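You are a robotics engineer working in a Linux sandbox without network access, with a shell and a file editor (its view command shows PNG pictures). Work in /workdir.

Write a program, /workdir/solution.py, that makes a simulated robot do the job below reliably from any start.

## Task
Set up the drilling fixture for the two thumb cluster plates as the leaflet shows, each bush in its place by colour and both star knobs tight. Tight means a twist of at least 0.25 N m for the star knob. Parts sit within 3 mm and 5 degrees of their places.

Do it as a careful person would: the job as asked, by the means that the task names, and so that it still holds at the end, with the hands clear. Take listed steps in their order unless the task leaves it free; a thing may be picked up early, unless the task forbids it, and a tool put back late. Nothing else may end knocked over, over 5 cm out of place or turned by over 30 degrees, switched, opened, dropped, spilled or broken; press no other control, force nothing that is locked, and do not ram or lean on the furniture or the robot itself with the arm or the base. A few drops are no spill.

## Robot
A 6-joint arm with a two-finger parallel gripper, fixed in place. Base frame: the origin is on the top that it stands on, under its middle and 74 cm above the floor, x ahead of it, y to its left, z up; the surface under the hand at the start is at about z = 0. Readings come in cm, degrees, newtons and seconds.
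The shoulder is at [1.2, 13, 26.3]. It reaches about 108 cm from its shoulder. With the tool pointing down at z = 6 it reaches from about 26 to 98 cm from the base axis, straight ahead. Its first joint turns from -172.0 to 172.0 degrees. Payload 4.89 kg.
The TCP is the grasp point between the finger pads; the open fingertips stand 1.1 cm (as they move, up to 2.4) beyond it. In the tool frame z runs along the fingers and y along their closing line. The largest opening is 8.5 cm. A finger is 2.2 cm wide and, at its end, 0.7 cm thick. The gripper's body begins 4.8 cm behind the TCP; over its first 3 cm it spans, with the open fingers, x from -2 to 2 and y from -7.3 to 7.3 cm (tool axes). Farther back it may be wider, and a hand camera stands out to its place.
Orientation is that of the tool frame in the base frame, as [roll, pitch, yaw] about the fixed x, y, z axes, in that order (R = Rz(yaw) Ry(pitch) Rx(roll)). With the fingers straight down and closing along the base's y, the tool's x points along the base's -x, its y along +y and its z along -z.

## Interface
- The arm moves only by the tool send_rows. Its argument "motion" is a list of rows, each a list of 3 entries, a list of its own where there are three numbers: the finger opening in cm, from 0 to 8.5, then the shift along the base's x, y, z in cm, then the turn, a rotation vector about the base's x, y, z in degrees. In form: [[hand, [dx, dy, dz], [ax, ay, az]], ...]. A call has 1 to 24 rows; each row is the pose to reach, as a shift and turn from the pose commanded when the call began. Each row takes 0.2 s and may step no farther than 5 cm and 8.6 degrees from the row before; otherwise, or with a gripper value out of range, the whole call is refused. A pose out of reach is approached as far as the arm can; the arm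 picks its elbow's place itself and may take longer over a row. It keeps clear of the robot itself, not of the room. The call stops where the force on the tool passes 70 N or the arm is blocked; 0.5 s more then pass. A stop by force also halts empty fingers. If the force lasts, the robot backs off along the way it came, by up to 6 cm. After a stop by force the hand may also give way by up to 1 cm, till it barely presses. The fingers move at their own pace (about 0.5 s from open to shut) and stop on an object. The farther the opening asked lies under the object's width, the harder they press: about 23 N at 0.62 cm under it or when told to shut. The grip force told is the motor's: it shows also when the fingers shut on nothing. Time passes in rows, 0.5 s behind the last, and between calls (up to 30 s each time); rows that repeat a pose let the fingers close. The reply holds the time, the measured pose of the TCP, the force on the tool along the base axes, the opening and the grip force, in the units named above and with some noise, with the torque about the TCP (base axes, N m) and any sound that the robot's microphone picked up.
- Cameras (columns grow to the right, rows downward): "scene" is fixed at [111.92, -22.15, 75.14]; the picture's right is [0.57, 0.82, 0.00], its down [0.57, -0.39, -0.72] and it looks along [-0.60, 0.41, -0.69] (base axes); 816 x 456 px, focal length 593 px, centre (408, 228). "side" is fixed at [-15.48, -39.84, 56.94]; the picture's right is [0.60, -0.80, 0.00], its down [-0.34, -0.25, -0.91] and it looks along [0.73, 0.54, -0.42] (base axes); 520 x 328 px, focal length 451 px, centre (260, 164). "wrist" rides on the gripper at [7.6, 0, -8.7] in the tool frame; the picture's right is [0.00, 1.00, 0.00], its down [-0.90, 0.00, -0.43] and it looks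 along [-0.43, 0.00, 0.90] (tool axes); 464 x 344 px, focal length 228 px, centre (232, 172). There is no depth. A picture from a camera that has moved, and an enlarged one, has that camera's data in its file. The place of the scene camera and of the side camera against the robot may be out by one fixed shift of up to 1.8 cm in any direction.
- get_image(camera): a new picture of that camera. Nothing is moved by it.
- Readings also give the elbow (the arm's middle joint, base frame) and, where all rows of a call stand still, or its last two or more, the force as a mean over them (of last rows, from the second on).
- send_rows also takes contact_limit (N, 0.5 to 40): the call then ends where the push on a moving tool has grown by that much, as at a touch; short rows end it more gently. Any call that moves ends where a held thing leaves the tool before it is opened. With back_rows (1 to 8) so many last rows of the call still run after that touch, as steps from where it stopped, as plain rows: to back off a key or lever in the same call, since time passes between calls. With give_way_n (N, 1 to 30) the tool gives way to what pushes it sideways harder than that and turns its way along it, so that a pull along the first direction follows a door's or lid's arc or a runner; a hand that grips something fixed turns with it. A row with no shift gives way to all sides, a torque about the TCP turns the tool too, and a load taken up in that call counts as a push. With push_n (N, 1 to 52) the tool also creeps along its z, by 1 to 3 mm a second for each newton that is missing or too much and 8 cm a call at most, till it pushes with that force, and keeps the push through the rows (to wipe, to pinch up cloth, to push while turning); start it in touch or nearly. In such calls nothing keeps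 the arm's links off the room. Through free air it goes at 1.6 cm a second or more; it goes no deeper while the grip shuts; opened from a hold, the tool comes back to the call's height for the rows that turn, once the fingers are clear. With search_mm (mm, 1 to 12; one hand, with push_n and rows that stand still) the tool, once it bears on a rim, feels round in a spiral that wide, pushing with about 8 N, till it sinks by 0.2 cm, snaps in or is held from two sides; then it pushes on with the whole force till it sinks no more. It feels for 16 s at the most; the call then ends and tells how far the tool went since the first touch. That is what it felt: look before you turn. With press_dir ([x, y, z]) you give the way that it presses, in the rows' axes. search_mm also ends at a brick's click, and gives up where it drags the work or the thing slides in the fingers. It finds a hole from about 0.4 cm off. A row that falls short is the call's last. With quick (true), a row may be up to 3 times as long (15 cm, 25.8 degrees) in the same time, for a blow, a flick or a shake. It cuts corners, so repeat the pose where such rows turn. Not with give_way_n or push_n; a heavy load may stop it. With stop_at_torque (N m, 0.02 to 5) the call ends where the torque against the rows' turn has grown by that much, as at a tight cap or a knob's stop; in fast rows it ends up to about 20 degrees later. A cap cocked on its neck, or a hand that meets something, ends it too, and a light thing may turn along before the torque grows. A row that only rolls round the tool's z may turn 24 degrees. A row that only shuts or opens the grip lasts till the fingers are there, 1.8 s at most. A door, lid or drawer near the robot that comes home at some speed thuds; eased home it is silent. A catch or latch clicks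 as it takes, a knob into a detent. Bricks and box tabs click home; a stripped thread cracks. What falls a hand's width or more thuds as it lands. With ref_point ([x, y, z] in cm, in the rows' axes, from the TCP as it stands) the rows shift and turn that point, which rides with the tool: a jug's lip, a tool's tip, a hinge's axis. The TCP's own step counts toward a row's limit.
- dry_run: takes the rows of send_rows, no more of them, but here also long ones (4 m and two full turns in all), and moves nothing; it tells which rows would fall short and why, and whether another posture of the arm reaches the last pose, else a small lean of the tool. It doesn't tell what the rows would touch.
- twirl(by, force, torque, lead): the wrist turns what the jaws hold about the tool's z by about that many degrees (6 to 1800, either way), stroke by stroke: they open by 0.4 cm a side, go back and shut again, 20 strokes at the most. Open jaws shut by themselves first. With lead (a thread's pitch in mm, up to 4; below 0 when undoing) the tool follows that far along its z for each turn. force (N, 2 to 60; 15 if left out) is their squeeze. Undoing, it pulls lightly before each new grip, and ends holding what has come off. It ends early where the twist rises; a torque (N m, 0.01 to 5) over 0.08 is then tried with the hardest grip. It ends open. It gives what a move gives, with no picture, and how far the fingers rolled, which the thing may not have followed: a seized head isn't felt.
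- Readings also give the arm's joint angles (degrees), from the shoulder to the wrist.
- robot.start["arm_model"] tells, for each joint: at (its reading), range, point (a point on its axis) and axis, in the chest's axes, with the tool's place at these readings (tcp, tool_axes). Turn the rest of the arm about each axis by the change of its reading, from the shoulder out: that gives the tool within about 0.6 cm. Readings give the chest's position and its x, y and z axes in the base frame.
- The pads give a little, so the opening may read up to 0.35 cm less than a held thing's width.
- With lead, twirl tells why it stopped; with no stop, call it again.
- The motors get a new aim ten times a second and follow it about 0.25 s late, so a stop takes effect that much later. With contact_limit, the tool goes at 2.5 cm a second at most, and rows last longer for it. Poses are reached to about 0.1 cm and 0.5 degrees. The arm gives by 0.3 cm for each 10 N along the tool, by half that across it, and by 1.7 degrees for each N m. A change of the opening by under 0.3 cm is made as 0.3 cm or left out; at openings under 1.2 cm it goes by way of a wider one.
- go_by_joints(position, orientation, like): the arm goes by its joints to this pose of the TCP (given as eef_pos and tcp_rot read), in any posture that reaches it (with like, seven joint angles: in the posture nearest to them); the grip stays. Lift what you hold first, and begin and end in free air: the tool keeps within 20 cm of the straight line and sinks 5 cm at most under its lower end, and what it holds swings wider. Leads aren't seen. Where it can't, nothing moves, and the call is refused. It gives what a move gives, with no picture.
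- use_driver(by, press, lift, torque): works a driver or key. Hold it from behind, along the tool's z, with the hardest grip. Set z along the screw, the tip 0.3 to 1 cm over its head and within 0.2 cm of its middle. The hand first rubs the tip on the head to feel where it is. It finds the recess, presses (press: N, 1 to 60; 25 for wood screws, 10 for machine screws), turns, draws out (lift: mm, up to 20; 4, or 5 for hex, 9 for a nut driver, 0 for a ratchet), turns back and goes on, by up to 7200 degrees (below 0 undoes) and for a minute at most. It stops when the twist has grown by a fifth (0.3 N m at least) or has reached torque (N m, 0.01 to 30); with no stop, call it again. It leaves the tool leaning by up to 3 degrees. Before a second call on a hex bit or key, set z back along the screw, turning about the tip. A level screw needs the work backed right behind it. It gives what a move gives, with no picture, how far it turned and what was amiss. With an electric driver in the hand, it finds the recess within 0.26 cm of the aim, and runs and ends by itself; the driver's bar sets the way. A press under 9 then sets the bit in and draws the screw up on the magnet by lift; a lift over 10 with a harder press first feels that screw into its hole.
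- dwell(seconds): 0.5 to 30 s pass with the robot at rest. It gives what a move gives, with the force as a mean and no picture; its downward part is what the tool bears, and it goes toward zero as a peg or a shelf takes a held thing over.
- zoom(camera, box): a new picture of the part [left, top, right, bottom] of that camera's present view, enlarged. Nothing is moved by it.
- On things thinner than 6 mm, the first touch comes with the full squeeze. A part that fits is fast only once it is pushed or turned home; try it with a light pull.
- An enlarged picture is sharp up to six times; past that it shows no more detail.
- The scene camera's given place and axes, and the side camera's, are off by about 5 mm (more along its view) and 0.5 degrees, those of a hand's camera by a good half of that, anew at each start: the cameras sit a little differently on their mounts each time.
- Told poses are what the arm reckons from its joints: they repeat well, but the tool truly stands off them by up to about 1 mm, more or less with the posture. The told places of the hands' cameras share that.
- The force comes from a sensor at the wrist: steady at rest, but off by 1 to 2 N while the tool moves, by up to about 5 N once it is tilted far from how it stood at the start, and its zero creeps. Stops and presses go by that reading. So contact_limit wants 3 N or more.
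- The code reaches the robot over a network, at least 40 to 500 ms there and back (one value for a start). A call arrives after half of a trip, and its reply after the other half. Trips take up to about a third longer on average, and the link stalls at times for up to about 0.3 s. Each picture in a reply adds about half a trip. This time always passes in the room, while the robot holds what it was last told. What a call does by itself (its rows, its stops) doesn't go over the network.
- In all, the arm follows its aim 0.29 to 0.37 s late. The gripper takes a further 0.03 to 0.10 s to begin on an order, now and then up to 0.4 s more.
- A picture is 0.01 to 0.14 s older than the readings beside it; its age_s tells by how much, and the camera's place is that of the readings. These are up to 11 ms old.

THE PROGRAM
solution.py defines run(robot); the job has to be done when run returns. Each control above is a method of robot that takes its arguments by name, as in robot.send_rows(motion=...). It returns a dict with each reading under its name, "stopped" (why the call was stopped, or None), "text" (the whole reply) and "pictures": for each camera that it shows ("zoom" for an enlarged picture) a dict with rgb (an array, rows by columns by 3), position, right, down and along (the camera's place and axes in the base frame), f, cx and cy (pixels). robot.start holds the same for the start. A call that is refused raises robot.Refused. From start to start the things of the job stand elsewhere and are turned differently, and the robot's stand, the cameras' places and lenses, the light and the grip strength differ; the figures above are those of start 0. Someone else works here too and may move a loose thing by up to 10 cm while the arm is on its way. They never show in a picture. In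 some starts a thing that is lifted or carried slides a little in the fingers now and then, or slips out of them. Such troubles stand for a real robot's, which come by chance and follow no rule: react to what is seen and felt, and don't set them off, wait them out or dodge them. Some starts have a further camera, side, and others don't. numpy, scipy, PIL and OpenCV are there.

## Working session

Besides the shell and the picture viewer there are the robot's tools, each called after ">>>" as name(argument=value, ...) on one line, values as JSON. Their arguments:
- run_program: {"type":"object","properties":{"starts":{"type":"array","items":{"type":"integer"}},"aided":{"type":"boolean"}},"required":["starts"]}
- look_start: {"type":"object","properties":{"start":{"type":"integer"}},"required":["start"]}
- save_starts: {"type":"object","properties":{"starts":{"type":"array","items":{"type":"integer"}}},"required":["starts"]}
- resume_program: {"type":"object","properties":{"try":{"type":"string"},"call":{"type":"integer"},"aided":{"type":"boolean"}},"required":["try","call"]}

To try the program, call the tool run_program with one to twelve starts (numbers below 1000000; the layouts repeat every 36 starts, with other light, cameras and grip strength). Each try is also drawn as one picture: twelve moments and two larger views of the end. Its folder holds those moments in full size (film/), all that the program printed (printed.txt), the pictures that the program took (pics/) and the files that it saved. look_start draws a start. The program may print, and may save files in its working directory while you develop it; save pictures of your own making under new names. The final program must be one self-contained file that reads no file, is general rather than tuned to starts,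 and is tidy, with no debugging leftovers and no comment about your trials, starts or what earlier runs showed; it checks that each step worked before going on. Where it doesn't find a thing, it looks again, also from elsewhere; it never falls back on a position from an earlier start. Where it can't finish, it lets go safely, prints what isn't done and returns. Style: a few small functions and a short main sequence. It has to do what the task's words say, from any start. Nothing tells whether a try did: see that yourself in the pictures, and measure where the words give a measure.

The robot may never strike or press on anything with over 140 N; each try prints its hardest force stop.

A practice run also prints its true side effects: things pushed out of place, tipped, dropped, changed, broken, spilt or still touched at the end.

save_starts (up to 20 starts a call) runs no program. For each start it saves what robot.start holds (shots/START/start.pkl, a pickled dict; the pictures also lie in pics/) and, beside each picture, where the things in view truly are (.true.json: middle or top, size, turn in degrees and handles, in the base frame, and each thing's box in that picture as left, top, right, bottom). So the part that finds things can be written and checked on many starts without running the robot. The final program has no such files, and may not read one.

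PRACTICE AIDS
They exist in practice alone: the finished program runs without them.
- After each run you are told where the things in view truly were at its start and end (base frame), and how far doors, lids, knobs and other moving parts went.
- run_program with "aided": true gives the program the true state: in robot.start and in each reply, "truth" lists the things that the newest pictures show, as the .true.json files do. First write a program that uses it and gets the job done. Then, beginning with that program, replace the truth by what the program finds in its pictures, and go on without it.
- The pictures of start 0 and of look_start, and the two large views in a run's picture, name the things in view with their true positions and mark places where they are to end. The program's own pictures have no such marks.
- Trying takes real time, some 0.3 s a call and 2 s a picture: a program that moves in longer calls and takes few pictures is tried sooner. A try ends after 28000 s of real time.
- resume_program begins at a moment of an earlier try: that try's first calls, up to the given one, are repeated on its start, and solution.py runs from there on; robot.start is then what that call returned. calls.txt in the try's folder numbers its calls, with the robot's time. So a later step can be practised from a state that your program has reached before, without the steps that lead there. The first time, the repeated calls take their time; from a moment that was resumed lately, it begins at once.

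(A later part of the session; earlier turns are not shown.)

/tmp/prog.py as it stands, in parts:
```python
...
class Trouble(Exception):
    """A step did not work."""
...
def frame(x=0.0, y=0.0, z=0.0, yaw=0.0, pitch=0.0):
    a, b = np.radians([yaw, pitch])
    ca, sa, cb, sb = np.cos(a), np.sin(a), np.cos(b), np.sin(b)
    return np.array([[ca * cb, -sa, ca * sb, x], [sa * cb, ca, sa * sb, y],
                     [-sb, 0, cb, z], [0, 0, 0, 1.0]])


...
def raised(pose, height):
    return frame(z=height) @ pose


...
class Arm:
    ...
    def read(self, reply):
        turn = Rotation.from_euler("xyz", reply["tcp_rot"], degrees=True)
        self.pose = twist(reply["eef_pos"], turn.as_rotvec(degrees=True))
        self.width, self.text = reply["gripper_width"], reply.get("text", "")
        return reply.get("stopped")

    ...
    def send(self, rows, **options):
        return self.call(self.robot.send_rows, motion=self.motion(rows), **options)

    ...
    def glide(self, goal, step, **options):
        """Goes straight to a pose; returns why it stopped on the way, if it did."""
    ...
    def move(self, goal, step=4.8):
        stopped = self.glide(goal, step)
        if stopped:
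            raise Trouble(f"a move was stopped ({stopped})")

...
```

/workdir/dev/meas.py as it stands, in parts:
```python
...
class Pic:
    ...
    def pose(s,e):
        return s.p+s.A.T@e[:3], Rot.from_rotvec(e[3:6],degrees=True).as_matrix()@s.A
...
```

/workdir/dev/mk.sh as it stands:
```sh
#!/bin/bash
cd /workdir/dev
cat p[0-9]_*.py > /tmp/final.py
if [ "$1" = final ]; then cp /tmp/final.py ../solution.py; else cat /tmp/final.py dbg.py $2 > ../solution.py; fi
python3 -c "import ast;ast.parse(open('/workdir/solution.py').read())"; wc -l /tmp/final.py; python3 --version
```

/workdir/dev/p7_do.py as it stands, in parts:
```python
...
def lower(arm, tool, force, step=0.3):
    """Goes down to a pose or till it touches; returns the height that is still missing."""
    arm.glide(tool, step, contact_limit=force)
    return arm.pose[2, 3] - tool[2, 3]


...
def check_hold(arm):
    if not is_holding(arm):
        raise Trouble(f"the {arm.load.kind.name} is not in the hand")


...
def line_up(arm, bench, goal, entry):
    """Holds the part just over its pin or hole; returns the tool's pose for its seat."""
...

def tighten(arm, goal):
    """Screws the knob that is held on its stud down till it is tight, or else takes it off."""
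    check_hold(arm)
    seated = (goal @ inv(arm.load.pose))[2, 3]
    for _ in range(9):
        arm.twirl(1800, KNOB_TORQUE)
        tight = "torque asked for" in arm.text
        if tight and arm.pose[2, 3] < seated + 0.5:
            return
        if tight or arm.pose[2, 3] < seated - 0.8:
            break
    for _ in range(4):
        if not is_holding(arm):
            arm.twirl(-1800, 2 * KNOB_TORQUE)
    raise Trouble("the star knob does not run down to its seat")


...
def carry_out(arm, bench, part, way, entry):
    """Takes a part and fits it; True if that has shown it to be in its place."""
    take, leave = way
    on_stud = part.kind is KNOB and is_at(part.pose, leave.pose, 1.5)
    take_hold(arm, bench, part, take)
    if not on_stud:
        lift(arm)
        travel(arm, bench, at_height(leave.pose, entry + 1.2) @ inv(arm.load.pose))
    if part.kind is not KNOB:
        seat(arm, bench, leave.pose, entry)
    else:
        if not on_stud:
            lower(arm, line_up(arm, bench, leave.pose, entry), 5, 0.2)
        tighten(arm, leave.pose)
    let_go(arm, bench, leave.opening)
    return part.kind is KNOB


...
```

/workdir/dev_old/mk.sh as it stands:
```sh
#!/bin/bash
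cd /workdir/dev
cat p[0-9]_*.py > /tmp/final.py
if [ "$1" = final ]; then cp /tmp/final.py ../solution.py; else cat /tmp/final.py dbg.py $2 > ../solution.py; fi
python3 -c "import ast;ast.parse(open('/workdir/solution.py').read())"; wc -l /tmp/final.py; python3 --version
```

>>> resume_program(try="029_start54", call=450)

```text
start 54: the program ran to its end; ended at 634 s after 16 calls; force stops 0; side effects: dj knob1 is still touched; picture: runs/031_start54/film.png
truly, at the start (base frame, cm): backing board middle [33.1, -37.4, 0.5], turned 152.0 degrees; thumb cluster plate middle [33.2, -9.0, 1.6], turned -51.0 degrees; thumb cluster plate middle [40.2, -3.1, 1.6], turned -49.0 degrees; drill template middle [65.8, -24.4, 0.5], turned -56.0 degrees; wide drill bush middle [49.4, -40.4, 1.0], turned -102.0 degrees; narrow drill bush middle [48.6, -48.8, 1.0], turned 62.0 degrees; narrow drill bush middle [57.3, -45.2, 1.0], turned 95.0 degrees; wide drill bush middle [70.0, -48.0, 1.6], turned -46.0 degrees; locating pin middle [67.5, -39.2, 3.0], turned -46.0 degrees; clamp strap middle [83.4, -33.5, 0.5], turned -73.0 degrees; clamp washer middle [73.1, -45.0, 2.2], turned -46.0 degrees; locating pin middle [70.3, -42.1, 3.0], turned -46.0 degrees; clamp strap middle [90.8, -24.0, 0.5], turned -96.0 degrees; clamp washer middle [75.9, -47.9, 2.2], turned -46.0 degrees; star knob middle [84.1, -44.6, 1.3], turned -39.0 degrees; star knob middle [79.2, -38.7, 1.3], turned -68.0 degrees
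truly, at the end (base frame, cm): backing board middle [52.0, -25.8, 2.3], turned -45.0 degrees; thumb cluster plate middle [52.0, -25.8, 2.9], turned -45.0 degrees; thumb cluster plate middle [52.0, -25.8, 3.2], turned -45.0 degrees; drill template middle [52.0, -25.9, 3.8], turned -45.0 degrees; wide drill bush middle [48.5, -24.2, 4.4], turned -103.0 degrees; narrow drill bush middle [51.6, -27.3, 4.4], turned -13.0 degrees; narrow drill bush middle [52.0, -24.0, 4.4], turned 110.0 degrees; wide drill bush middle [55.0, -27.1, 4.4], turned -2.0 degrees; locating pin middle [49.0, -20.8, 2.8], turned -45.0 degrees; clamp strap middle [45.1, -18.9, 4.8], turned -45.0 degrees; clamp washer middle [45.1, -18.9, 5.5], turned -46.0 degrees; locating pin middle [54.9, -30.5, 2.8], turned -45.0 degrees; clamp strap middle [59.0, -32.7, 4.8], turned 135.0 degrees; clamp washer middle [58.9, -32.7, 5.5], turned -46.0 degrees; star knob middle [84.1, -44.6, 1.3], turned -39.0 degrees; star knob middle [45.1, -18.9, 7.7], turned 126.0 degrees
  touch [ 45.08 -18.86  10.  ] [-0.07  0.21  0.  ] w 3.91 None
 614.6 c2    pull [ 45.19 -18.87  10.42] [ 0.  0. -0.] w 3.91 low a turn about the tool's z of: [170.0, -170.0]
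chest position: [-0.01, -0.0, 26.29]
chest axes: [[1.0, 0.0, 0.0], [0.0, 1.0, 0.0], [0.0, 0.0, 1.0]]
 616.3 c3    touch [ 45.07 -18.85  10.06] [-0.14  0.14  0.  ] w 3.91 None
 617.8 c4    push [ 45.09 -18.87   9.88] [-0.14  0.28  0.  ] w 3.91 urn about the tool's z of: [170.0, -170.0]
chest position: [-0.01, -0.0, 26.29]
chest axes: [[1.0, 0.0, 0.0001], [0.0, 1.0, 0.0], [-0.0001, 0.0, 1.0]]
 619.2 c5    turn [ 45.06 -18.88   9.86] [ -0.31   0.42 -39.5 ] w 3.91 chest position: [-0.01, -0.0, 26.29]
chest axes: [[1.0, 0.0, 0.0], [0.0, 1.0, 0.0], [0.0, 0.0, 1.0]]
 620.5 c6    pull [ 45.06 -18.88   9.86] [ -0.36   0.51 -39.5 ] w 3.91 ]
stopped in row 3: the force on the tool changed by as much as was asked; the commanded pose now lies on the row's line, as far along as the tool got
 621.8 c7    back [ 45.06 -18.88   9.86] [ -0.36   0.51 -39.5 ] w 3.91 None
 623.2 c8    turn [ 45.07 -18.89   9.85] [ -0.17   0.64 -79.5 ] w 3.91 chest position: [-0.01, -0.0, 26.29]
chest axes: [[1.0, 0.0, 0.0], [0.0, 1.0, 0.0], [0.0, 0.0, 1.0]]
 624.6 c9    pull [ 45.07 -18.89   9.85] [ -0.17   0.64 -79.5 ] w 3.91 ]
stopped in row 3: the force on the tool changed by as much as was asked; the commanded pose now lies on the row's line, as far along as the tool got
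 625.9 c10   back [ 45.07 -18.89   9.85] [ -0.17   0.64 -79.5 ] w 3.91 None
 627.2 c11   turn [ 45.07 -18.9    9.84] [  -0.05    0.76 -119.5 ] w 3.91 osition: [-0.01, -0.0, 26.29]
chest axes: [[1.0, 0.0, 0.0001], [0.0, 1.0, 0.0], [-0.0001, 0.0, 1.0]]
 628.7 c12   pull [ 45.07 -18.9    9.84] [  -0.05    0.76 -119.4 ] w 3.91 ]
stopped in row 3: the force on the tool changed by as much as was asked; the commanded pose now lies on the row's line, as far along as the tool got
 630.0 c13   back [ 45.07 -18.9    9.84] [  -0.05    0.76 -119.4 ] w 3.91 None
 631.4 c14   turn [ 45.04 -18.91   9.82] [   0.24    0.86 -159.2 ] w 3.91 osition: [-0.01, -0.0, 26.29]
chest axes: [[1.0, 0.0, 0.0001], [0.0, 1.0, 0.0], [-0.0001, 0.0, 1.0]]
 632.8 c15   pull [ 45.04 -18.91   9.82] [   0.24    0.86 -159.2 ] w 3.91 ]
stopped in row 3: the force on the tool changed by as much as was asked; the commanded pose now lies on the row's line, as far along as the tool got
 634.1 c16   back [ 45.04 -18.91   9.82] [   0.24    0.86 -159.2 ] w 3.91 None
t=634 retries=0 hunts=0 rss=95MB
```

```bash
cd /workdir/dev; python3 - <<'E'
def sub(f,a,b):
    s=open(f).read(); assert s.count(a)==1,(f,a,s.count(a)); open(f,'w').write(s.replace(a,b))
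sub('p7_do.py','''def tighten(arm, goal):''','''def start_thread(arm, bench, goal, entry):
    """Sets the held knob on its stud and turns it, till a light pull shows that it has caught."""
    for search in ({}, {"search_mm": 3}, {"search_mm": 5}):
        lower(arm, line_up(arm, bench, goal, entry), 5, 0.2)
        arm.send([arm.pose] * 3, push_n=8, **search)
        check_hold(arm)
        arm.send([arm.pose @ frame(yaw=turn) for turn in (20, 40, 60, 60)], push_n=6)
        screwed = arm.pose
        arm.move(raised(screwed, 0.15))
        arm.glide(raised(screwed, 0.8), 0.2, contact_limit=5)
        if arm.pose[2, 3] < screwed[2, 3] + 0.3:
            return
    raise Trouble("the star knob does not catch on its thread")


def tighten(arm, goal):''')
sub('p7_do.py','''            lower(arm, line_up(arm, bench, leave.pose, entry), 5, 0.2)
''','''            start_thread(arm, bench, leave.pose, entry)
''')
sub('p7_do.py','''        if tight or arm.pose[2, 3] < seated - 0.8:''','''        if tight or arm.width < 1 or arm.pose[2, 3] < seated - 0.8:''')
E
./mk.sh dev
```

```text
1638 /tmp/final.py
Python 3.13.15
```

>>> run_program(starts=[56,57,58,59,60,61,62,63])

```text
start 56: the program ran to its end; ended at 889 s after 447 calls; force stops 0; side effects: none; picture: runs/032_start56/film.png
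truly, at the start (base frame, cm): backing board middle [52.7, 6.5, 0.5], turned -45.0 degrees; thumb cluster plate middle [32.5, 9.7, 1.6], turned -36.0 degrees; thumb cluster plate middle [37.7, 17.2, 1.6], turned -34.0 degrees; drill template middle [67.4, -8.8, 0.5], turned -46.0 degrees; wide drill bush middle [43.8, -25.8, 1.0], turned 80.0 degrees; narrow drill bush middle [74.8, -24.2, 1.0], turned 55.0 degrees; narrow drill bush middle [55.3, -35.1, 1.0], turned -1.0 degrees; wide drill bush middle [69.5, -33.7, 1.6], turned -45.0 degrees; locating pin middle [67.0, -24.9, 3.0], turned -45.0 degrees; clamp strap middle [58.1, -42.7, 0.5], turned -131.0 degrees; clamp washer middle [72.6, -30.6, 2.2], turned -45.0 degrees; locating pin middle [69.8, -27.8, 3.0], turned -45.0 degrees; clamp strap middle [79.9, -18.4, 0.5], turned -56.0 degrees; clamp washer middle [75.5, -33.4, 2.2], turned -45.0 degrees; star knob middle [81.8, -28.6, 1.3], turned 97.0 degrees; star knob middle [86.0, -22.8, 1.3], turned 147.0 degrees
truly, at the end (base frame, cm): backing board middle [52.0, -11.7, 2.2], turned -45.0 degrees; thumb cluster plate middle [51.9, -11.7, 2.8], turned -45.0 degrees; thumb cluster plate middle [52.0, -11.7, 3.1], turned -45.0 degrees; drill template middle [52.0, -11.7, 3.8], turned -45.0 degrees; wide drill bush middle [48.5, -10.0, 4.3], turned 65.0 degrees; narrow drill bush middle [51.7, -13.1, 4.3], turned 115.0 degrees; narrow drill bush middle [51.9, -9.8, 4.3], turned 15.0 degrees; wide drill bush middle [55.0, -12.8, 4.3], turned -91.0 degrees; locating pin middle [49.0, -6.7, 2.8], turned -45.0 degrees; clamp strap middle [58.9, -18.7, 4.8], turned -45.0 degrees; clamp washer middle [45.1, -4.8, 5.5], turned -45.0 degrees; locating pin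 middle [54.9, -16.4, 2.8], turned -45.0 degrees; clamp strap middle [45.0, -4.8, 4.8], turned -45.0 degrees; clamp washer middle [58.9, -18.6, 5.5], turned -44.0 degrees; star knob middle [45.0, -4.7, 7.0], turned 48.0 degrees; star knob middle [58.9, -18.6, 7.0], turned 102.0 degrees
t=889 retries=0 hunts=0 rss=171MB

start 57: the program ran to its end; ended at 969 s after 475 calls; force stops 0; side effects: none; picture: runs/032_start57/film.png
truly, at the start (base frame, cm): backing board middle [51.6, 6.0, 0.5], turned -45.0 degrees; thumb cluster plate middle [22.3, 6.8, 1.6], turned -77.0 degrees; thumb cluster plate middle [31.2, 9.0, 1.6], turned -75.0 degrees; drill template middle [67.3, -12.6, 0.5], turned -44.0 degrees; wide drill bush middle [65.6, -22.8, 1.0], turned 149.0 degrees; narrow drill bush middle [48.9, -30.9, 1.0], turned 83.0 degrees; narrow drill bush middle [54.2, -46.3, 1.0], turned -132.0 degrees; wide drill bush middle [70.8, -37.8, 1.6], turned -45.0 degrees; locating pin middle [68.4, -29.0, 3.0], turned -45.0 degrees; clamp strap middle [77.9, -24.9, 0.5], turned 142.0 degrees; clamp washer middle [74.0, -34.7, 2.2], turned -45.0 degrees; locating pin middle [71.2, -31.9, 3.0], turned -45.0 degrees; clamp strap middle [93.2, -11.9, 0.5], turned 33.0 degrees; clamp washer middle [76.8, -37.6, 2.2], turned -45.0 degrees; star knob middle [83.1, -16.3, 1.3], turned -18.0 degrees; star knob middle [81.5, -32.0, 1.3], turned -40.0 degrees
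truly, at the end (base frame, cm): backing board middle [52.0, -11.7, 2.2], turned -45.0 degrees; thumb cluster plate middle [52.0, -11.7, 3.1], turned -45.0 degrees; thumb cluster plate middle [52.0, -11.7, 2.8], turned -45.0 degrees; drill template middle [52.0, -11.7, 3.8], turned -45.0 degrees; wide drill bush middle [48.5, -10.1, 4.3], turned 118.0 degrees; narrow drill bush middle [51.9, -9.7, 4.3], turned 99.0 degrees; narrow drill bush middle [51.6, -13.1, 4.3], turned -27.0 degrees; wide drill bush middle [55.0, -12.8, 4.3], turned -90.0 degrees; locating pin middle [49.0, -6.7, 2.8], turned -45.0 degrees; clamp strap middle [45.0, -4.8, 4.8], turned 135.0 degrees; clamp washer middle [45.0, -4.7, 5.5], turned -45.0 degrees; locating pin middle [54.9, -16.4, 2.8], turned -45.0 degrees; clamp strap middle [58.9, -18.6, 4.8], turned -45.0 degrees; clamp washer middle [58.9, -18.6, 5.5], turned -31.0 degrees; star knob middle [45.0, -4.7, 7.0], turned -42.0 degrees; star knob middle [58.9, -18.6, 7.0], turned -73.0 degrees
t=969 retries=0 hunts=1 rss=279MB

start 58: the program ran to its end; ended at 1114 s after 484 calls; force stops 0; side effects: none; picture: runs/032_start58/film.png
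truly, at the start (base frame, cm): backing board middle [37.9, 41.5, 0.5], turned 1.0 degrees; thumb cluster plate middle [21.8, 22.5, 1.6], turned 19.0 degrees; thumb cluster plate middle [18.7, 31.1, 1.6], turned 21.0 degrees; drill template middle [58.4, 40.2, 0.5], turned -6.0 degrees; wide drill bush middle [74.0, 25.3, 1.6], turned 0.0 degrees; narrow drill bush middle [56.1, 17.2, 1.0], turned 5.0 degrees; narrow drill bush middle [77.6, 10.1, 1.0], turned -50.0 degrees; wide drill bush middle [72.8, 8.5, 1.0], turned -20.0 degrees; locating pin middle [70.0, 29.7, 3.0], turned 0.0 degrees; clamp strap middle [71.8, 36.4, 0.5], turned 146.0 degrees; clamp washer middle [78.0, 29.7, 2.2], turned 0.0 degrees; locating pin middle [74.0, 29.7, 3.0], turned 0.0 degrees; clamp strap middle [76.4, 47.9, 0.5], turned 158.0 degrees; clamp washer middle [82.0, 29.7, 2.2], turned 0.0 degrees; star knob middle [82.3, 39.5, 1.3], turned 24.0 degrees; star knob middle [80.2, 58.5, 1.3], turned -54.0 degrees
truly, at the end (base frame, cm): backing board middle [50.0, 28.5, 2.2], turned 0.0 degrees; thumb cluster plate middle [50.0, 28.5, 2.8], turned 0.0 degrees; thumb cluster plate middle [50.0, 28.5, 3.1], turned 0.0 degrees; drill template middle [50.0, 28.5, 3.8], turned 0.0 degrees; wide drill bush middle [46.4, 27.3, 4.3], turned -31.0 degrees; narrow drill bush middle [48.6, 29.8, 4.3], turned 21.0 degrees; narrow drill bush middle [50.8, 27.2, 4.3], turned 41.0 degrees; wide drill bush middle [53.0, 29.9, 4.3], turned -20.0 degrees; locating pin middle [44.4, 29.9, 2.8], turned 0.0 degrees; clamp strap middle [40.2, 28.5, 4.8], turned 180.0 degrees; clamp washer middle [40.2, 28.5, 5.5], turned 0.0 degrees; locating pin middle [55.4, 27.2, 2.8], turned 0.0 degrees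; clamp strap middle [59.8, 28.5, 4.8], turned 0.0 degrees; clamp washer middle [59.8, 28.4, 5.5], turned 0.0 degrees; star knob middle [40.2, 28.5, 7.0], turned -33.0 degrees; star knob middle [59.8, 28.5, 7.0], turned -146.0 degrees
t=1114 retries=0 hunts=1 rss=265MB

start 59: the program ran to its end; ended at 962 s after 484 calls; force stops 0; side effects: none; picture: runs/032_start59/film.png
truly, at the start (base frame, cm): backing board middle [49.1, 28.1, 0.5], turned -1.0 degrees; thumb cluster plate middle [32.0, 18.1, 1.6], turned 15.0 degrees; thumb cluster plate middle [29.4, 26.9, 1.6], turned 17.0 degrees; drill template middle [68.2, 29.2, 0.5], turned -12.0 degrees; wide drill bush middle [75.5, 6.1, 1.0], turned -97.0 degrees; narrow drill bush middle [70.0, 5.8, 1.0], turned 36.0 degrees; narrow drill bush middle [88.7, -3.1, 1.0], turned -117.0 degrees; wide drill bush middle [88.0, 15.3, 1.6], turned 0.0 degrees; locating pin middle [80.0, 19.7, 3.0], turned 0.0 degrees; clamp strap middle [90.9, 39.5, 0.5], turned 80.0 degrees; clamp washer middle [88.0, 19.7, 2.2], turned 0.0 degrees; locating pin middle [84.0, 19.7, 3.0], turned 0.0 degrees; clamp strap middle [91.1, 5.5, 0.5], turned 122.0 degrees; clamp washer middle [92.0, 19.7, 2.2], turned 0.0 degrees; star knob middle [98.2, 22.6, 1.3], turned -167.0 degrees; star knob middle [84.4, 29.1, 1.3], turned 32.0 degrees
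truly, at the end (base frame, cm): backing board middle [60.1, 18.6, 2.3], turned 0.0 degrees; thumb cluster plate middle [60.0, 18.6, 2.9], turned 0.0 degrees; thumb cluster plate middle [60.0, 18.6, 3.1], turned 0.0 degrees; drill template middle [60.0, 18.6, 3.8], turned 0.0 degrees; wide drill bush middle [56.4, 17.3, 4.3], turned -113.0 degrees; narrow drill bush middle [58.6, 19.9, 4.3], turned 52.0 degrees; narrow drill bush middle [60.8, 17.3, 4.3], turned -13.0 degrees; wide drill bush middle [63.0, 19.9, 4.3], turned -46.0 degrees; locating pin middle [54.4, 20.0, 2.8], turned 14.0 degrees; clamp strap middle [69.9, 18.5, 4.8], turned 0.0 degrees; clamp washer middle [50.2, 18.5, 5.5], turned 0.0 degrees; locating pin middle [65.4, 17.2, 2.8], turned 0.0 degrees; clamp strap middle [50.3, 18.6, 4.8], turned -180.0 degrees; clamp washer middle [69.8, 18.5, 5.5], turned 0.0 degrees; star knob middle [69.8, 18.5, 7.0], turned 138.0 degrees; star knob middle [50.2, 18.5, 7.0], turned -11.0 degrees
t=962 retries=0 hunts=1 rss=280MB

start 60: the program ran to its end; ended at 1204 s after 559 calls; force stops 0; side effects: none; picture: runs/032_start60/film.png
truly, at the start (base frame, cm): backing board middle [36.1, -34.7, 0.5], turned 115.0 degrees; thumb cluster plate middle [18.4, -9.3, 1.6], turned -107.0 degrees; thumb cluster plate middle [27.2, -11.8, 1.6], turned -105.0 degrees; drill template middle [35.3, -56.0, 0.5], turned 59.0 degrees; wide drill bush middle [23.6, -65.3, 1.0], turned 94.0 degrees; narrow drill bush middle [18.7, -58.5, 1.0], turned 149.0 degrees; narrow drill bush middle [7.7, -72.5, 1.0], turned 45.0 degrees; wide drill bush middle [-0.8, -56.0, 1.0], turned -27.0 degrees; locating pin middle [10.8, -48.7, 3.0], turned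 -85.0 degrees; clamp strap middle [46.4, -70.8, 0.5], turned 121.0 degrees; clamp washer middle [11.6, -56.7, 2.2], turned -85.0 degrees; locating pin middle [11.2, -52.7, 3.0], turned -85.0 degrees; clamp strap middle [50.6, -64.1, 0.5], turned 10.0 degrees; clamp washer middle [11.9, -60.7, 2.2], turned -85.0 degrees; star knob middle [26.7, -71.5, 1.3], turned -118.0 degrees; star knob middle [39.2, -73.7, 1.3], turned 71.0 degrees
truly, at the end (base frame, cm): backing board middle [23.5, -40.0, 2.2], turned -90.0 degrees; thumb cluster plate middle [23.6, -40.0, 3.1], turned -90.0 degrees; thumb cluster plate middle [23.6, -40.0, 2.8], turned -90.0 degrees; drill template middle [23.7, -40.0, 3.8], turned -90.0 degrees; wide drill bush middle [22.4, -36.4, 4.3], turned 78.0 degrees; narrow drill bush middle [25.0, -38.6, 4.3], turned 164.0 degrees; narrow drill bush middle [22.4, -40.8, 4.3], turned 150.0 degrees; wide drill bush middle [25.0, -43.0, 4.3], turned -58.0 degrees; locating pin middle [25.0, -34.4, 2.8], turned -57.0 degrees; clamp strap middle [23.5, -49.9, 4.8], turned 90.0 degrees; clamp washer middle [23.5, -30.2, 5.5], turned -57.0 degrees; locating pin middle [22.3, -45.4, 2.8], turned -79.0 degrees; clamp strap middle [23.5, -30.2, 4.8], turned -90.0 degrees; clamp washer middle [23.5, -49.8, 5.5], turned -84.0 degrees; star knob middle [23.5, -30.2, 7.0], turned -149.0 degrees; star knob middle [23.5, -49.8, 7.0], turned 15.0 degrees
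t=1204 retries=1 hunts=4 rss=278MB

start 61: the program ran to its end; ended at 902 s after 456 calls; force stops 0; side effects: none; picture: runs/032_start61/film.png
truly, at the start (base frame, cm): backing board middle [54.5, 1.8, 0.5], turned 128.0 degrees; thumb cluster plate middle [30.0, 9.0, 1.6], turned -73.0 degrees; thumb cluster plate middle [38.8, 11.9, 1.6], turned -71.0 degrees; drill template middle [68.6, -9.9, 0.5], turned -48.0 degrees; wide drill bush middle [40.1, -31.5, 1.0], turned 180.0 degrees; narrow drill bush middle [50.6, -27.0, 1.0], turned 23.0 degrees; narrow drill bush middle [59.7, -47.2, 1.0], turned 107.0 degrees; wide drill bush middle [69.5, -33.7, 1.6], turned -45.0 degrees; locating pin middle [67.0, -24.9, 3.0], turned -45.0 degrees; clamp strap middle [88.5, -22.0, 0.5], turned -152.0 degrees; clamp washer middle [72.6, -30.6, 2.2], turned -45.0 degrees; locating pin middle [69.8, -27.8, 3.0], turned -45.0 degrees; clamp strap middle [56.3, -40.2, 0.5], turned 21.0 degrees; clamp washer middle [75.5, -33.4, 2.2], turned -45.0 degrees; star knob middle [81.5, -36.0, 1.3], turned -123.0 degrees; star knob middle [77.5, -26.1, 1.3], turned -1.0 degrees
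truly, at the end (base frame, cm): backing board middle [52.0, -11.7, 2.2], turned -45.0 degrees; thumb cluster plate middle [52.0, -11.7, 3.1], turned -45.0 degrees; thumb cluster plate middle [52.0, -11.7, 2.8], turned -45.0 degrees; drill template middle [52.0, -11.7, 3.8], turned -45.0 degrees; wide drill bush middle [48.6, -10.1, 4.3], turned 179.0 degrees; narrow drill bush middle [52.0, -9.8, 4.3], turned 39.0 degrees; narrow drill bush middle [51.7, -13.2, 4.3], turned -162.0 degrees; wide drill bush middle [55.1, -12.9, 4.3], turned -90.0 degrees; locating pin middle [49.0, -6.7, 2.8], turned -44.0 degrees; clamp strap middle [58.9, -18.6, 4.8], turned 135.0 degrees; clamp washer middle [45.0, -4.7, 5.5], turned -46.0 degrees; locating pin middle [54.9, -16.4, 2.8], turned -45.0 degrees; clamp strap middle [45.0, -4.7, 4.8], turned -45.0 degrees; clamp washer middle [58.9, -18.6, 5.5], turned -46.0 degrees; star knob middle [58.9, -18.6, 7.0], turned -166.0 degrees; star knob middle [45.0, -4.7, 7.0], turned -43.0 degrees
t=902 retries=0 hunts=0 rss=172MB

start 62: the program ran to its end; ended at 977 s after 495 calls; force stops 0; side effects: none; picture: runs/032_start62/film.png
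truly, at the start (base frame, cm): backing board middle [42.6, 2.3, 0.5], turned -2.0 degrees; thumb cluster plate middle [33.8, 20.1, 1.6], turned 17.0 degrees; thumb cluster plate middle [30.9, 28.9, 1.6], turned 20.0 degrees; drill template middle [59.3, 30.6, 0.5], turned 1.0 degrees; wide drill bush middle [88.3, 13.7, 1.0], turned -82.0 degrees; narrow drill bush middle [73.0, 1.0, 1.6], turned 10.0 degrees; narrow drill bush middle [92.8, 28.5, 1.0], turned -154.0 degrees; wide drill bush middle [80.9, 2.3, 1.6], turned 10.0 degrees; locating pin middle [72.3, 5.4, 3.0], turned 10.0 degrees; clamp strap middle [84.8, 28.6, 0.5], turned -38.0 degrees; clamp washer middle [80.2, 6.7, 2.2], turned 10.0 degrees; locating pin middle [76.2, 6.0, 3.0], turned 10.0 degrees; clamp strap middle [72.6, 28.4, 0.5], turned -3.0 degrees; clamp washer middle [84.1, 7.3, 2.2], turned 10.0 degrees; star knob middle [85.4, 37.6, 1.3], turned 68.0 degrees; star knob middle [94.7, 39.1, 1.3], turned -4.0 degrees
truly, at the end (base frame, cm): backing board middle [60.1, 18.5, 2.3], turned 0.0 degrees; thumb cluster plate middle [60.0, 18.5, 2.9], turned 0.0 degrees; thumb cluster plate middle [60.0, 18.6, 3.1], turned 0.0 degrees; drill template middle [60.0, 18.5, 3.8], turned 0.0 degrees; wide drill bush middle [63.1, 19.8, 4.3], turned -83.0 degrees; narrow drill bush middle [58.6, 19.9, 4.3], turned 40.0 degrees; narrow drill bush middle [60.8, 17.2, 4.3], turned -78.0 degrees; wide drill bush middle [56.5, 17.3, 4.3], turned 24.0 degrees; locating pin middle [65.4, 17.2, 2.8], turned 14.0 degrees; clamp strap middle [69.8, 18.5, 4.8], turned 0.0 degrees; clamp washer middle [50.2, 18.5, 5.5], turned 12.0 degrees; locating pin middle [54.4, 19.9, 2.8], turned 31.0 degrees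; clamp strap middle [50.3, 18.6, 4.8], turned 0.0 degrees; clamp washer middle [69.8, 18.4, 5.5], turned 14.0 degrees; star knob middle [50.2, 18.5, 7.0], turned 17.0 degrees; star knob middle [69.8, 18.5, 7.0], turned -70.0 degrees
t=977 retries=1 hunts=1 rss=274MB

start 63: the program ran to its end; ended at 1214 s after 600 calls; force stops 0; side effects: none; picture: runs/032_start63/film.png
truly, at the start (base frame, cm): backing board middle [63.5, -3.9, 0.5], turned 150.0 degrees; thumb cluster plate middle [31.1, -0.6, 1.6], turned -81.0 degrees; thumb cluster plate middle [40.2, 1.1, 1.6], turned -79.0 degrees; drill template middle [46.9, -28.8, 0.5], turned 175.0 degrees; wide drill bush middle [75.2, -39.3, 1.6], turned -45.0 degrees; narrow drill bush middle [56.7, -45.0, 1.0], turned 139.0 degrees; narrow drill bush middle [73.4, -53.9, 1.0], turned -178.0 degrees; wide drill bush middle [81.8, -28.2, 1.0], turned 107.0 degrees; locating pin middle [75.5, -33.3, 3.0], turned -45.0 degrees; clamp strap middle [89.5, -29.2, 0.5], turned 18.0 degrees; clamp washer middle [81.2, -38.9, 2.2], turned -45.0 degrees; locating pin middle [78.3, -36.1, 3.0], turned -45.0 degrees; clamp strap middle [76.9, -19.9, 0.5], turned -86.0 degrees; clamp washer middle [84.0, -41.8, 2.2], turned -45.0 degrees; star knob middle [94.3, -35.6, 1.3], turned -66.0 degrees; star knob middle [96.2, -24.5, 1.3], turned -58.0 degrees
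truly, at the end (base frame, cm): backing board middle [59.0, -18.7, 2.2], turned -45.0 degrees; thumb cluster plate middle [59.0, -18.7, 3.1], turned -45.0 degrees; thumb cluster plate middle [59.0, -18.7, 2.8], turned -45.0 degrees; drill template middle [58.9, -18.7, 3.8], turned -45.0 degrees; wide drill bush middle [61.9, -19.9, 4.3], turned -44.0 degrees; narrow drill bush middle [58.8, -16.8, 4.3], turned 155.0 degrees; narrow drill bush middle [58.5, -20.2, 4.3], turned -88.0 degrees; wide drill bush middle [55.4, -17.1, 4.3], turned -121.0 degrees; locating pin middle [56.0, -13.8, 2.8], turned -34.0 degrees; clamp strap middle [66.0, -25.6, 4.8], turned -45.0 degrees; clamp washer middle [65.9, -25.7, 5.5], turned -46.0 degrees; locating pin middle [61.9, -23.4, 2.8], turned -44.0 degrees; clamp strap middle [52.0, -11.8, 4.8], turned -45.0 degrees; clamp washer middle [52.1, -11.8, 5.5], turned -45.0 degrees; star knob middle [66.0, -25.6, 7.0], turned -104.0 degrees; star knob middle [52.1, -11.8, 7.0], turned -107.0 degrees
t=1214 retries=2 hunts=4 rss=287MB
```

View /workdir/runs/032_start60/film.png

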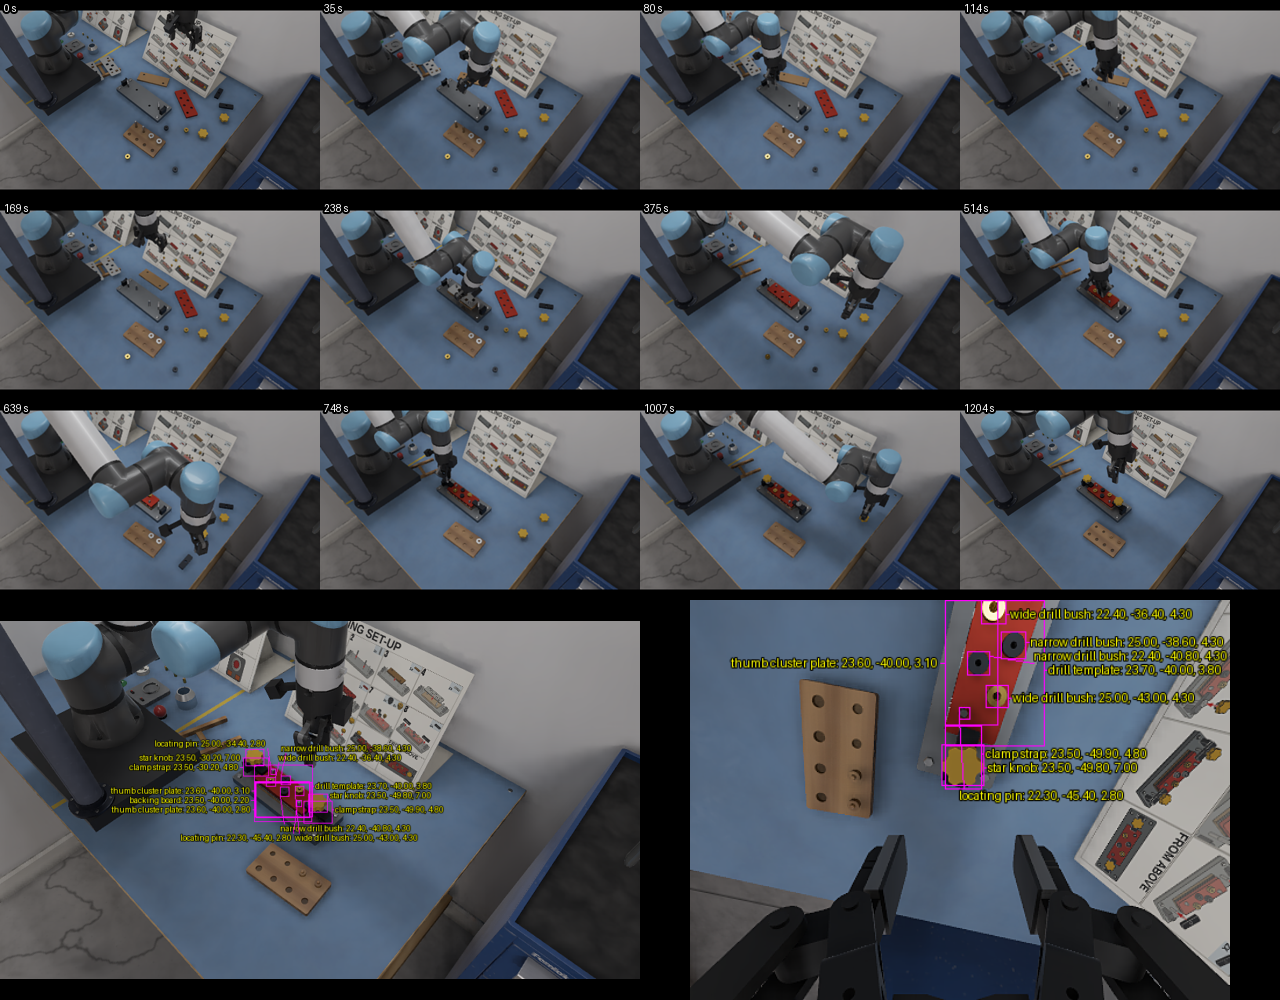

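```bash
cd /workdir; grep -h "PRINT\|HUNT" runs/032_start{60,62,63}/log.txt | cut -c1-200; n=$(grep -n "twirl" runs/032_start63/log.txt | head -1 | cut -d: -f1); sed -n "$((n-8)),$((n+3))p" runs/032_start63/log.txt | cut -c1-300; grep -c "search_mm" runs/032_*/log.txt
```

```text
 157.8 c116    HUNT backing board at [-5.31 12.61  2.  ] cpu 10 ('mid', array([ 36.2 , -34.64,   0.37]), 'fx', array([-5.31, 12.68,  0.37]), 'tilt 0 share 1.00') truth []
 283.3 c189    HUNT thumb cluster plate at [-28.09   3.67   2.  ] cpu 13 ('mid', array([ 26.88, -11.85,   1.5 ]), 'fx', array([-28.1 ,   3.36,   1.5 ]), 'tilt 0 share 0.98') truth []
 552.3 c354  PRINT Trying again: there is no clear way.
 575.9 c370    HUNT clamp strap at [24.27 27.14  2.  ] cpu 10 ('mid', array([ 50.62, -64.03,   0.38]), 'fx', array([24.08, 27.1 ,  0.38]), 'tilt 0 share 0.80') truth []
 640.8 c400    HUNT clamp strap at [ 33.49 -10.55   2.  ] cpu 9 ('mid', array([ 13.  , -73.34,   0.4 ]), 'fx', array([ 33.38, -10.53,   0.4 ]), 'tilt 0 share 0.95') truth []
 418.8 c325  PRINT Trying again: the clamp strap is no longer where it was.
 772.9 c468    HUNT star knob at [ -0.82 -15.85   2.  ] cpu 4 ('mid', array([59.25,  2.67,  1.25]), 'fx', array([ -0.81, -15.83,   1.25]), 'tilt 0 share 0.96') truth []
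 147.8 c109  PRINT Trying again: a move was stopped (stopped in row 14: the held thing left the tool; the commanded pose is now the measured one).
 165.6 c124    HUNT backing board at [-3.3   6.17  2.  ] cpu 11 ('mid', array([ 58.04, -11.06,   4.04]), 'fx', array([-6.14,  4.73,  4.04]), 'tilt 26 share 0.94') truth []
 323.1 c229  PRINT Trying again: the gold bush is no longer where it was.
 376.2 c265    HUNT gold bush at [  4.9  -21.14   2.  ] cpu 4 ('mid', array([ 47.76, -36.94,   0.78]), 'fx', array([  4.89, -20.84,   0.78]), 'tilt 63 share 0.78') truth []
 724.4 c497    HUNT star knob at [ 11.18 -15.84   2.  ] cpu 4 ('mid', array([ 55.73, -37.95,   1.23]), 'fx', array([ 11.24, -15.93,   1.23]), 'tilt 0 share 0.94') truth []
 988.6 c565    HUNT star knob at [ 13.48 -15.83   2.  ] cpu 4 ('mid', array([ 57.35, -39.57,   1.2 ]), 'fx', array([ 13.53, -15.92,   1.2 ]), 'tilt 0 share 0.92') truth []
 755.5 c516      send_rows {'push_n': 6} |  [-9.81 -0.01  9.93] [ 2.6 -1.7  1. ] w 3.92 []
 758.6 c519      fit look_in_hand star knob share 0.72 d [0.01 0.   0.  ] rot [ 0.   -0.   -0.06]
 758.6 c519      fit look_in_hand star knob share 0.82 d [-0.01  0.09  0.1 ] rot [-0.16  0.55 -0.49]
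 764.6 c522      send_rows {'contact_limit': 5} | stopped in row 6: the force on the tool changed by as much as was asked; the commanded pose now lies on the row's line, as far along as the tool got [-9.87  0.02 10.13] [ 1.  -0.2  1.1] w 3.92 []
 764.6 c522      lower missing 0.98 w 3.92
 769.3 c523      send_rows {'push_n': 8, 'search_mm': 3} | stopped in row 3: it sank and bears again, or is held from two sides; the commanded pose is now the measured one [-9.76  0.06  9.85] [-1.3  0.2  1.3] w 3.92 []
 770.9 c524      send_rows {'push_n': 6} |  1.0]] [-9.76 -0.02  9.84] [-1.2 -0.2  3.5] w 3.92 []
 773.6 c526      send_rows {'contact_limit': 5} | stopped in row 3: the force on the tool changed by as much as was asked; the commanded pose now lies on the row's line, as far along as the tool got [-9.76 -0.02  9.84] [-0.7  0.4  0.3] w 3.92 []
 840.1 c527      twirl {'by': 1800, 'force': 14, 'torque': 0.4, 'lead': 1.25} | fingers rolled: 990.0 strokes: 7 [-9.78  0.1   9.53] [-0.2  0.1  0.5] w 5.8 []
 905.3 c528      twirl {'by': 1800, 'force': 14, 'torque': 0.4, 'lead': 1.25} | fingers rolled: 900.0 strokes: 6 [-9.84  0.01  9.16] [-0.2  0.   1.2] w 5.8 []
 942.6 c529      twirl {'by': 1800, 'force': 14, 'torque': 0.4, 'lead': 1.25} | fingers rolled: 226.0 strokes: 4 stopped: the twist at the wrist rose to the torque asked for [-9.79  0.06  9.07] [-0.4 -0.6  0.5] w 5.8 []
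 945.7 c531  DONE star knob
runs/032_start56/log.txt:0
runs/032_start57/log.txt:0
runs/032_start58/log.txt:0
runs/032_start59/log.txt:1
runs/032_start60/log.txt:0
runs/032_start61/log.txt:2
runs/032_start62/log.txt:1
runs/032_start63/log.txt:5
```

```bash
cd /workdir; ls; ls dev; wc -l dev/p*_*.py; cat dev/mk.sh
```

```text
dev
dev_old
leaf.py
lg.sh
montage.py
pics
runs
shots
solution.py
start0
tr.py
c1.py
c10.py
c11.py
c12.py
c13.py
c14.py
c15.py
c16.py
c17.py
c18.py
c19.py
c2.py
c20.py
c21.py
c22.py
c23.py
c24.py
c25.py
c26.py
c27.py
c28.py
c29.py
c3.py
c30.py
c4.py
c5.py
c6.py
c7.py
c8.py
c9.py
cal.pkl
col.py
d1.py
d3.py
d4.py
d5.py
d6.py
dbg.py
devlib.py
drop.py
e0.npy
e1.py
e2.py
e3.py
e4.py
lay.py
m1.py
m2.py
m3.py
m4.py
m5.py
meas.py
mk.sh
only.py
p1_arm.py
p2_new.txt
p2_pic.py
p3_parts.py
p4_see.py
p5_bench.py
p6_plan.py
p7_do.py
p9_main.py
short.py
x0.py
  211 dev/p1_arm.py
  152 dev/p2_pic.py
  139 dev/p3_parts.py
  263 dev/p4_see.py
  180 dev/p5_bench.py
  248 dev/p6_plan.py
  400 dev/p7_do.py
   45 dev/p9_main.py
 1638 total
#!/bin/bash
cd /workdir/dev
cat p[0-9]_*.py > /tmp/final.py
if [ "$1" = final ]; then cp /tmp/final.py ../solution.py; else cat /tmp/final.py dbg.py $2 > ../solution.py; fi
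python3 -c "import ast;ast.parse(open('/workdir/solution.py').read())"; wc -l /tmp/final.py; python3 --version
```

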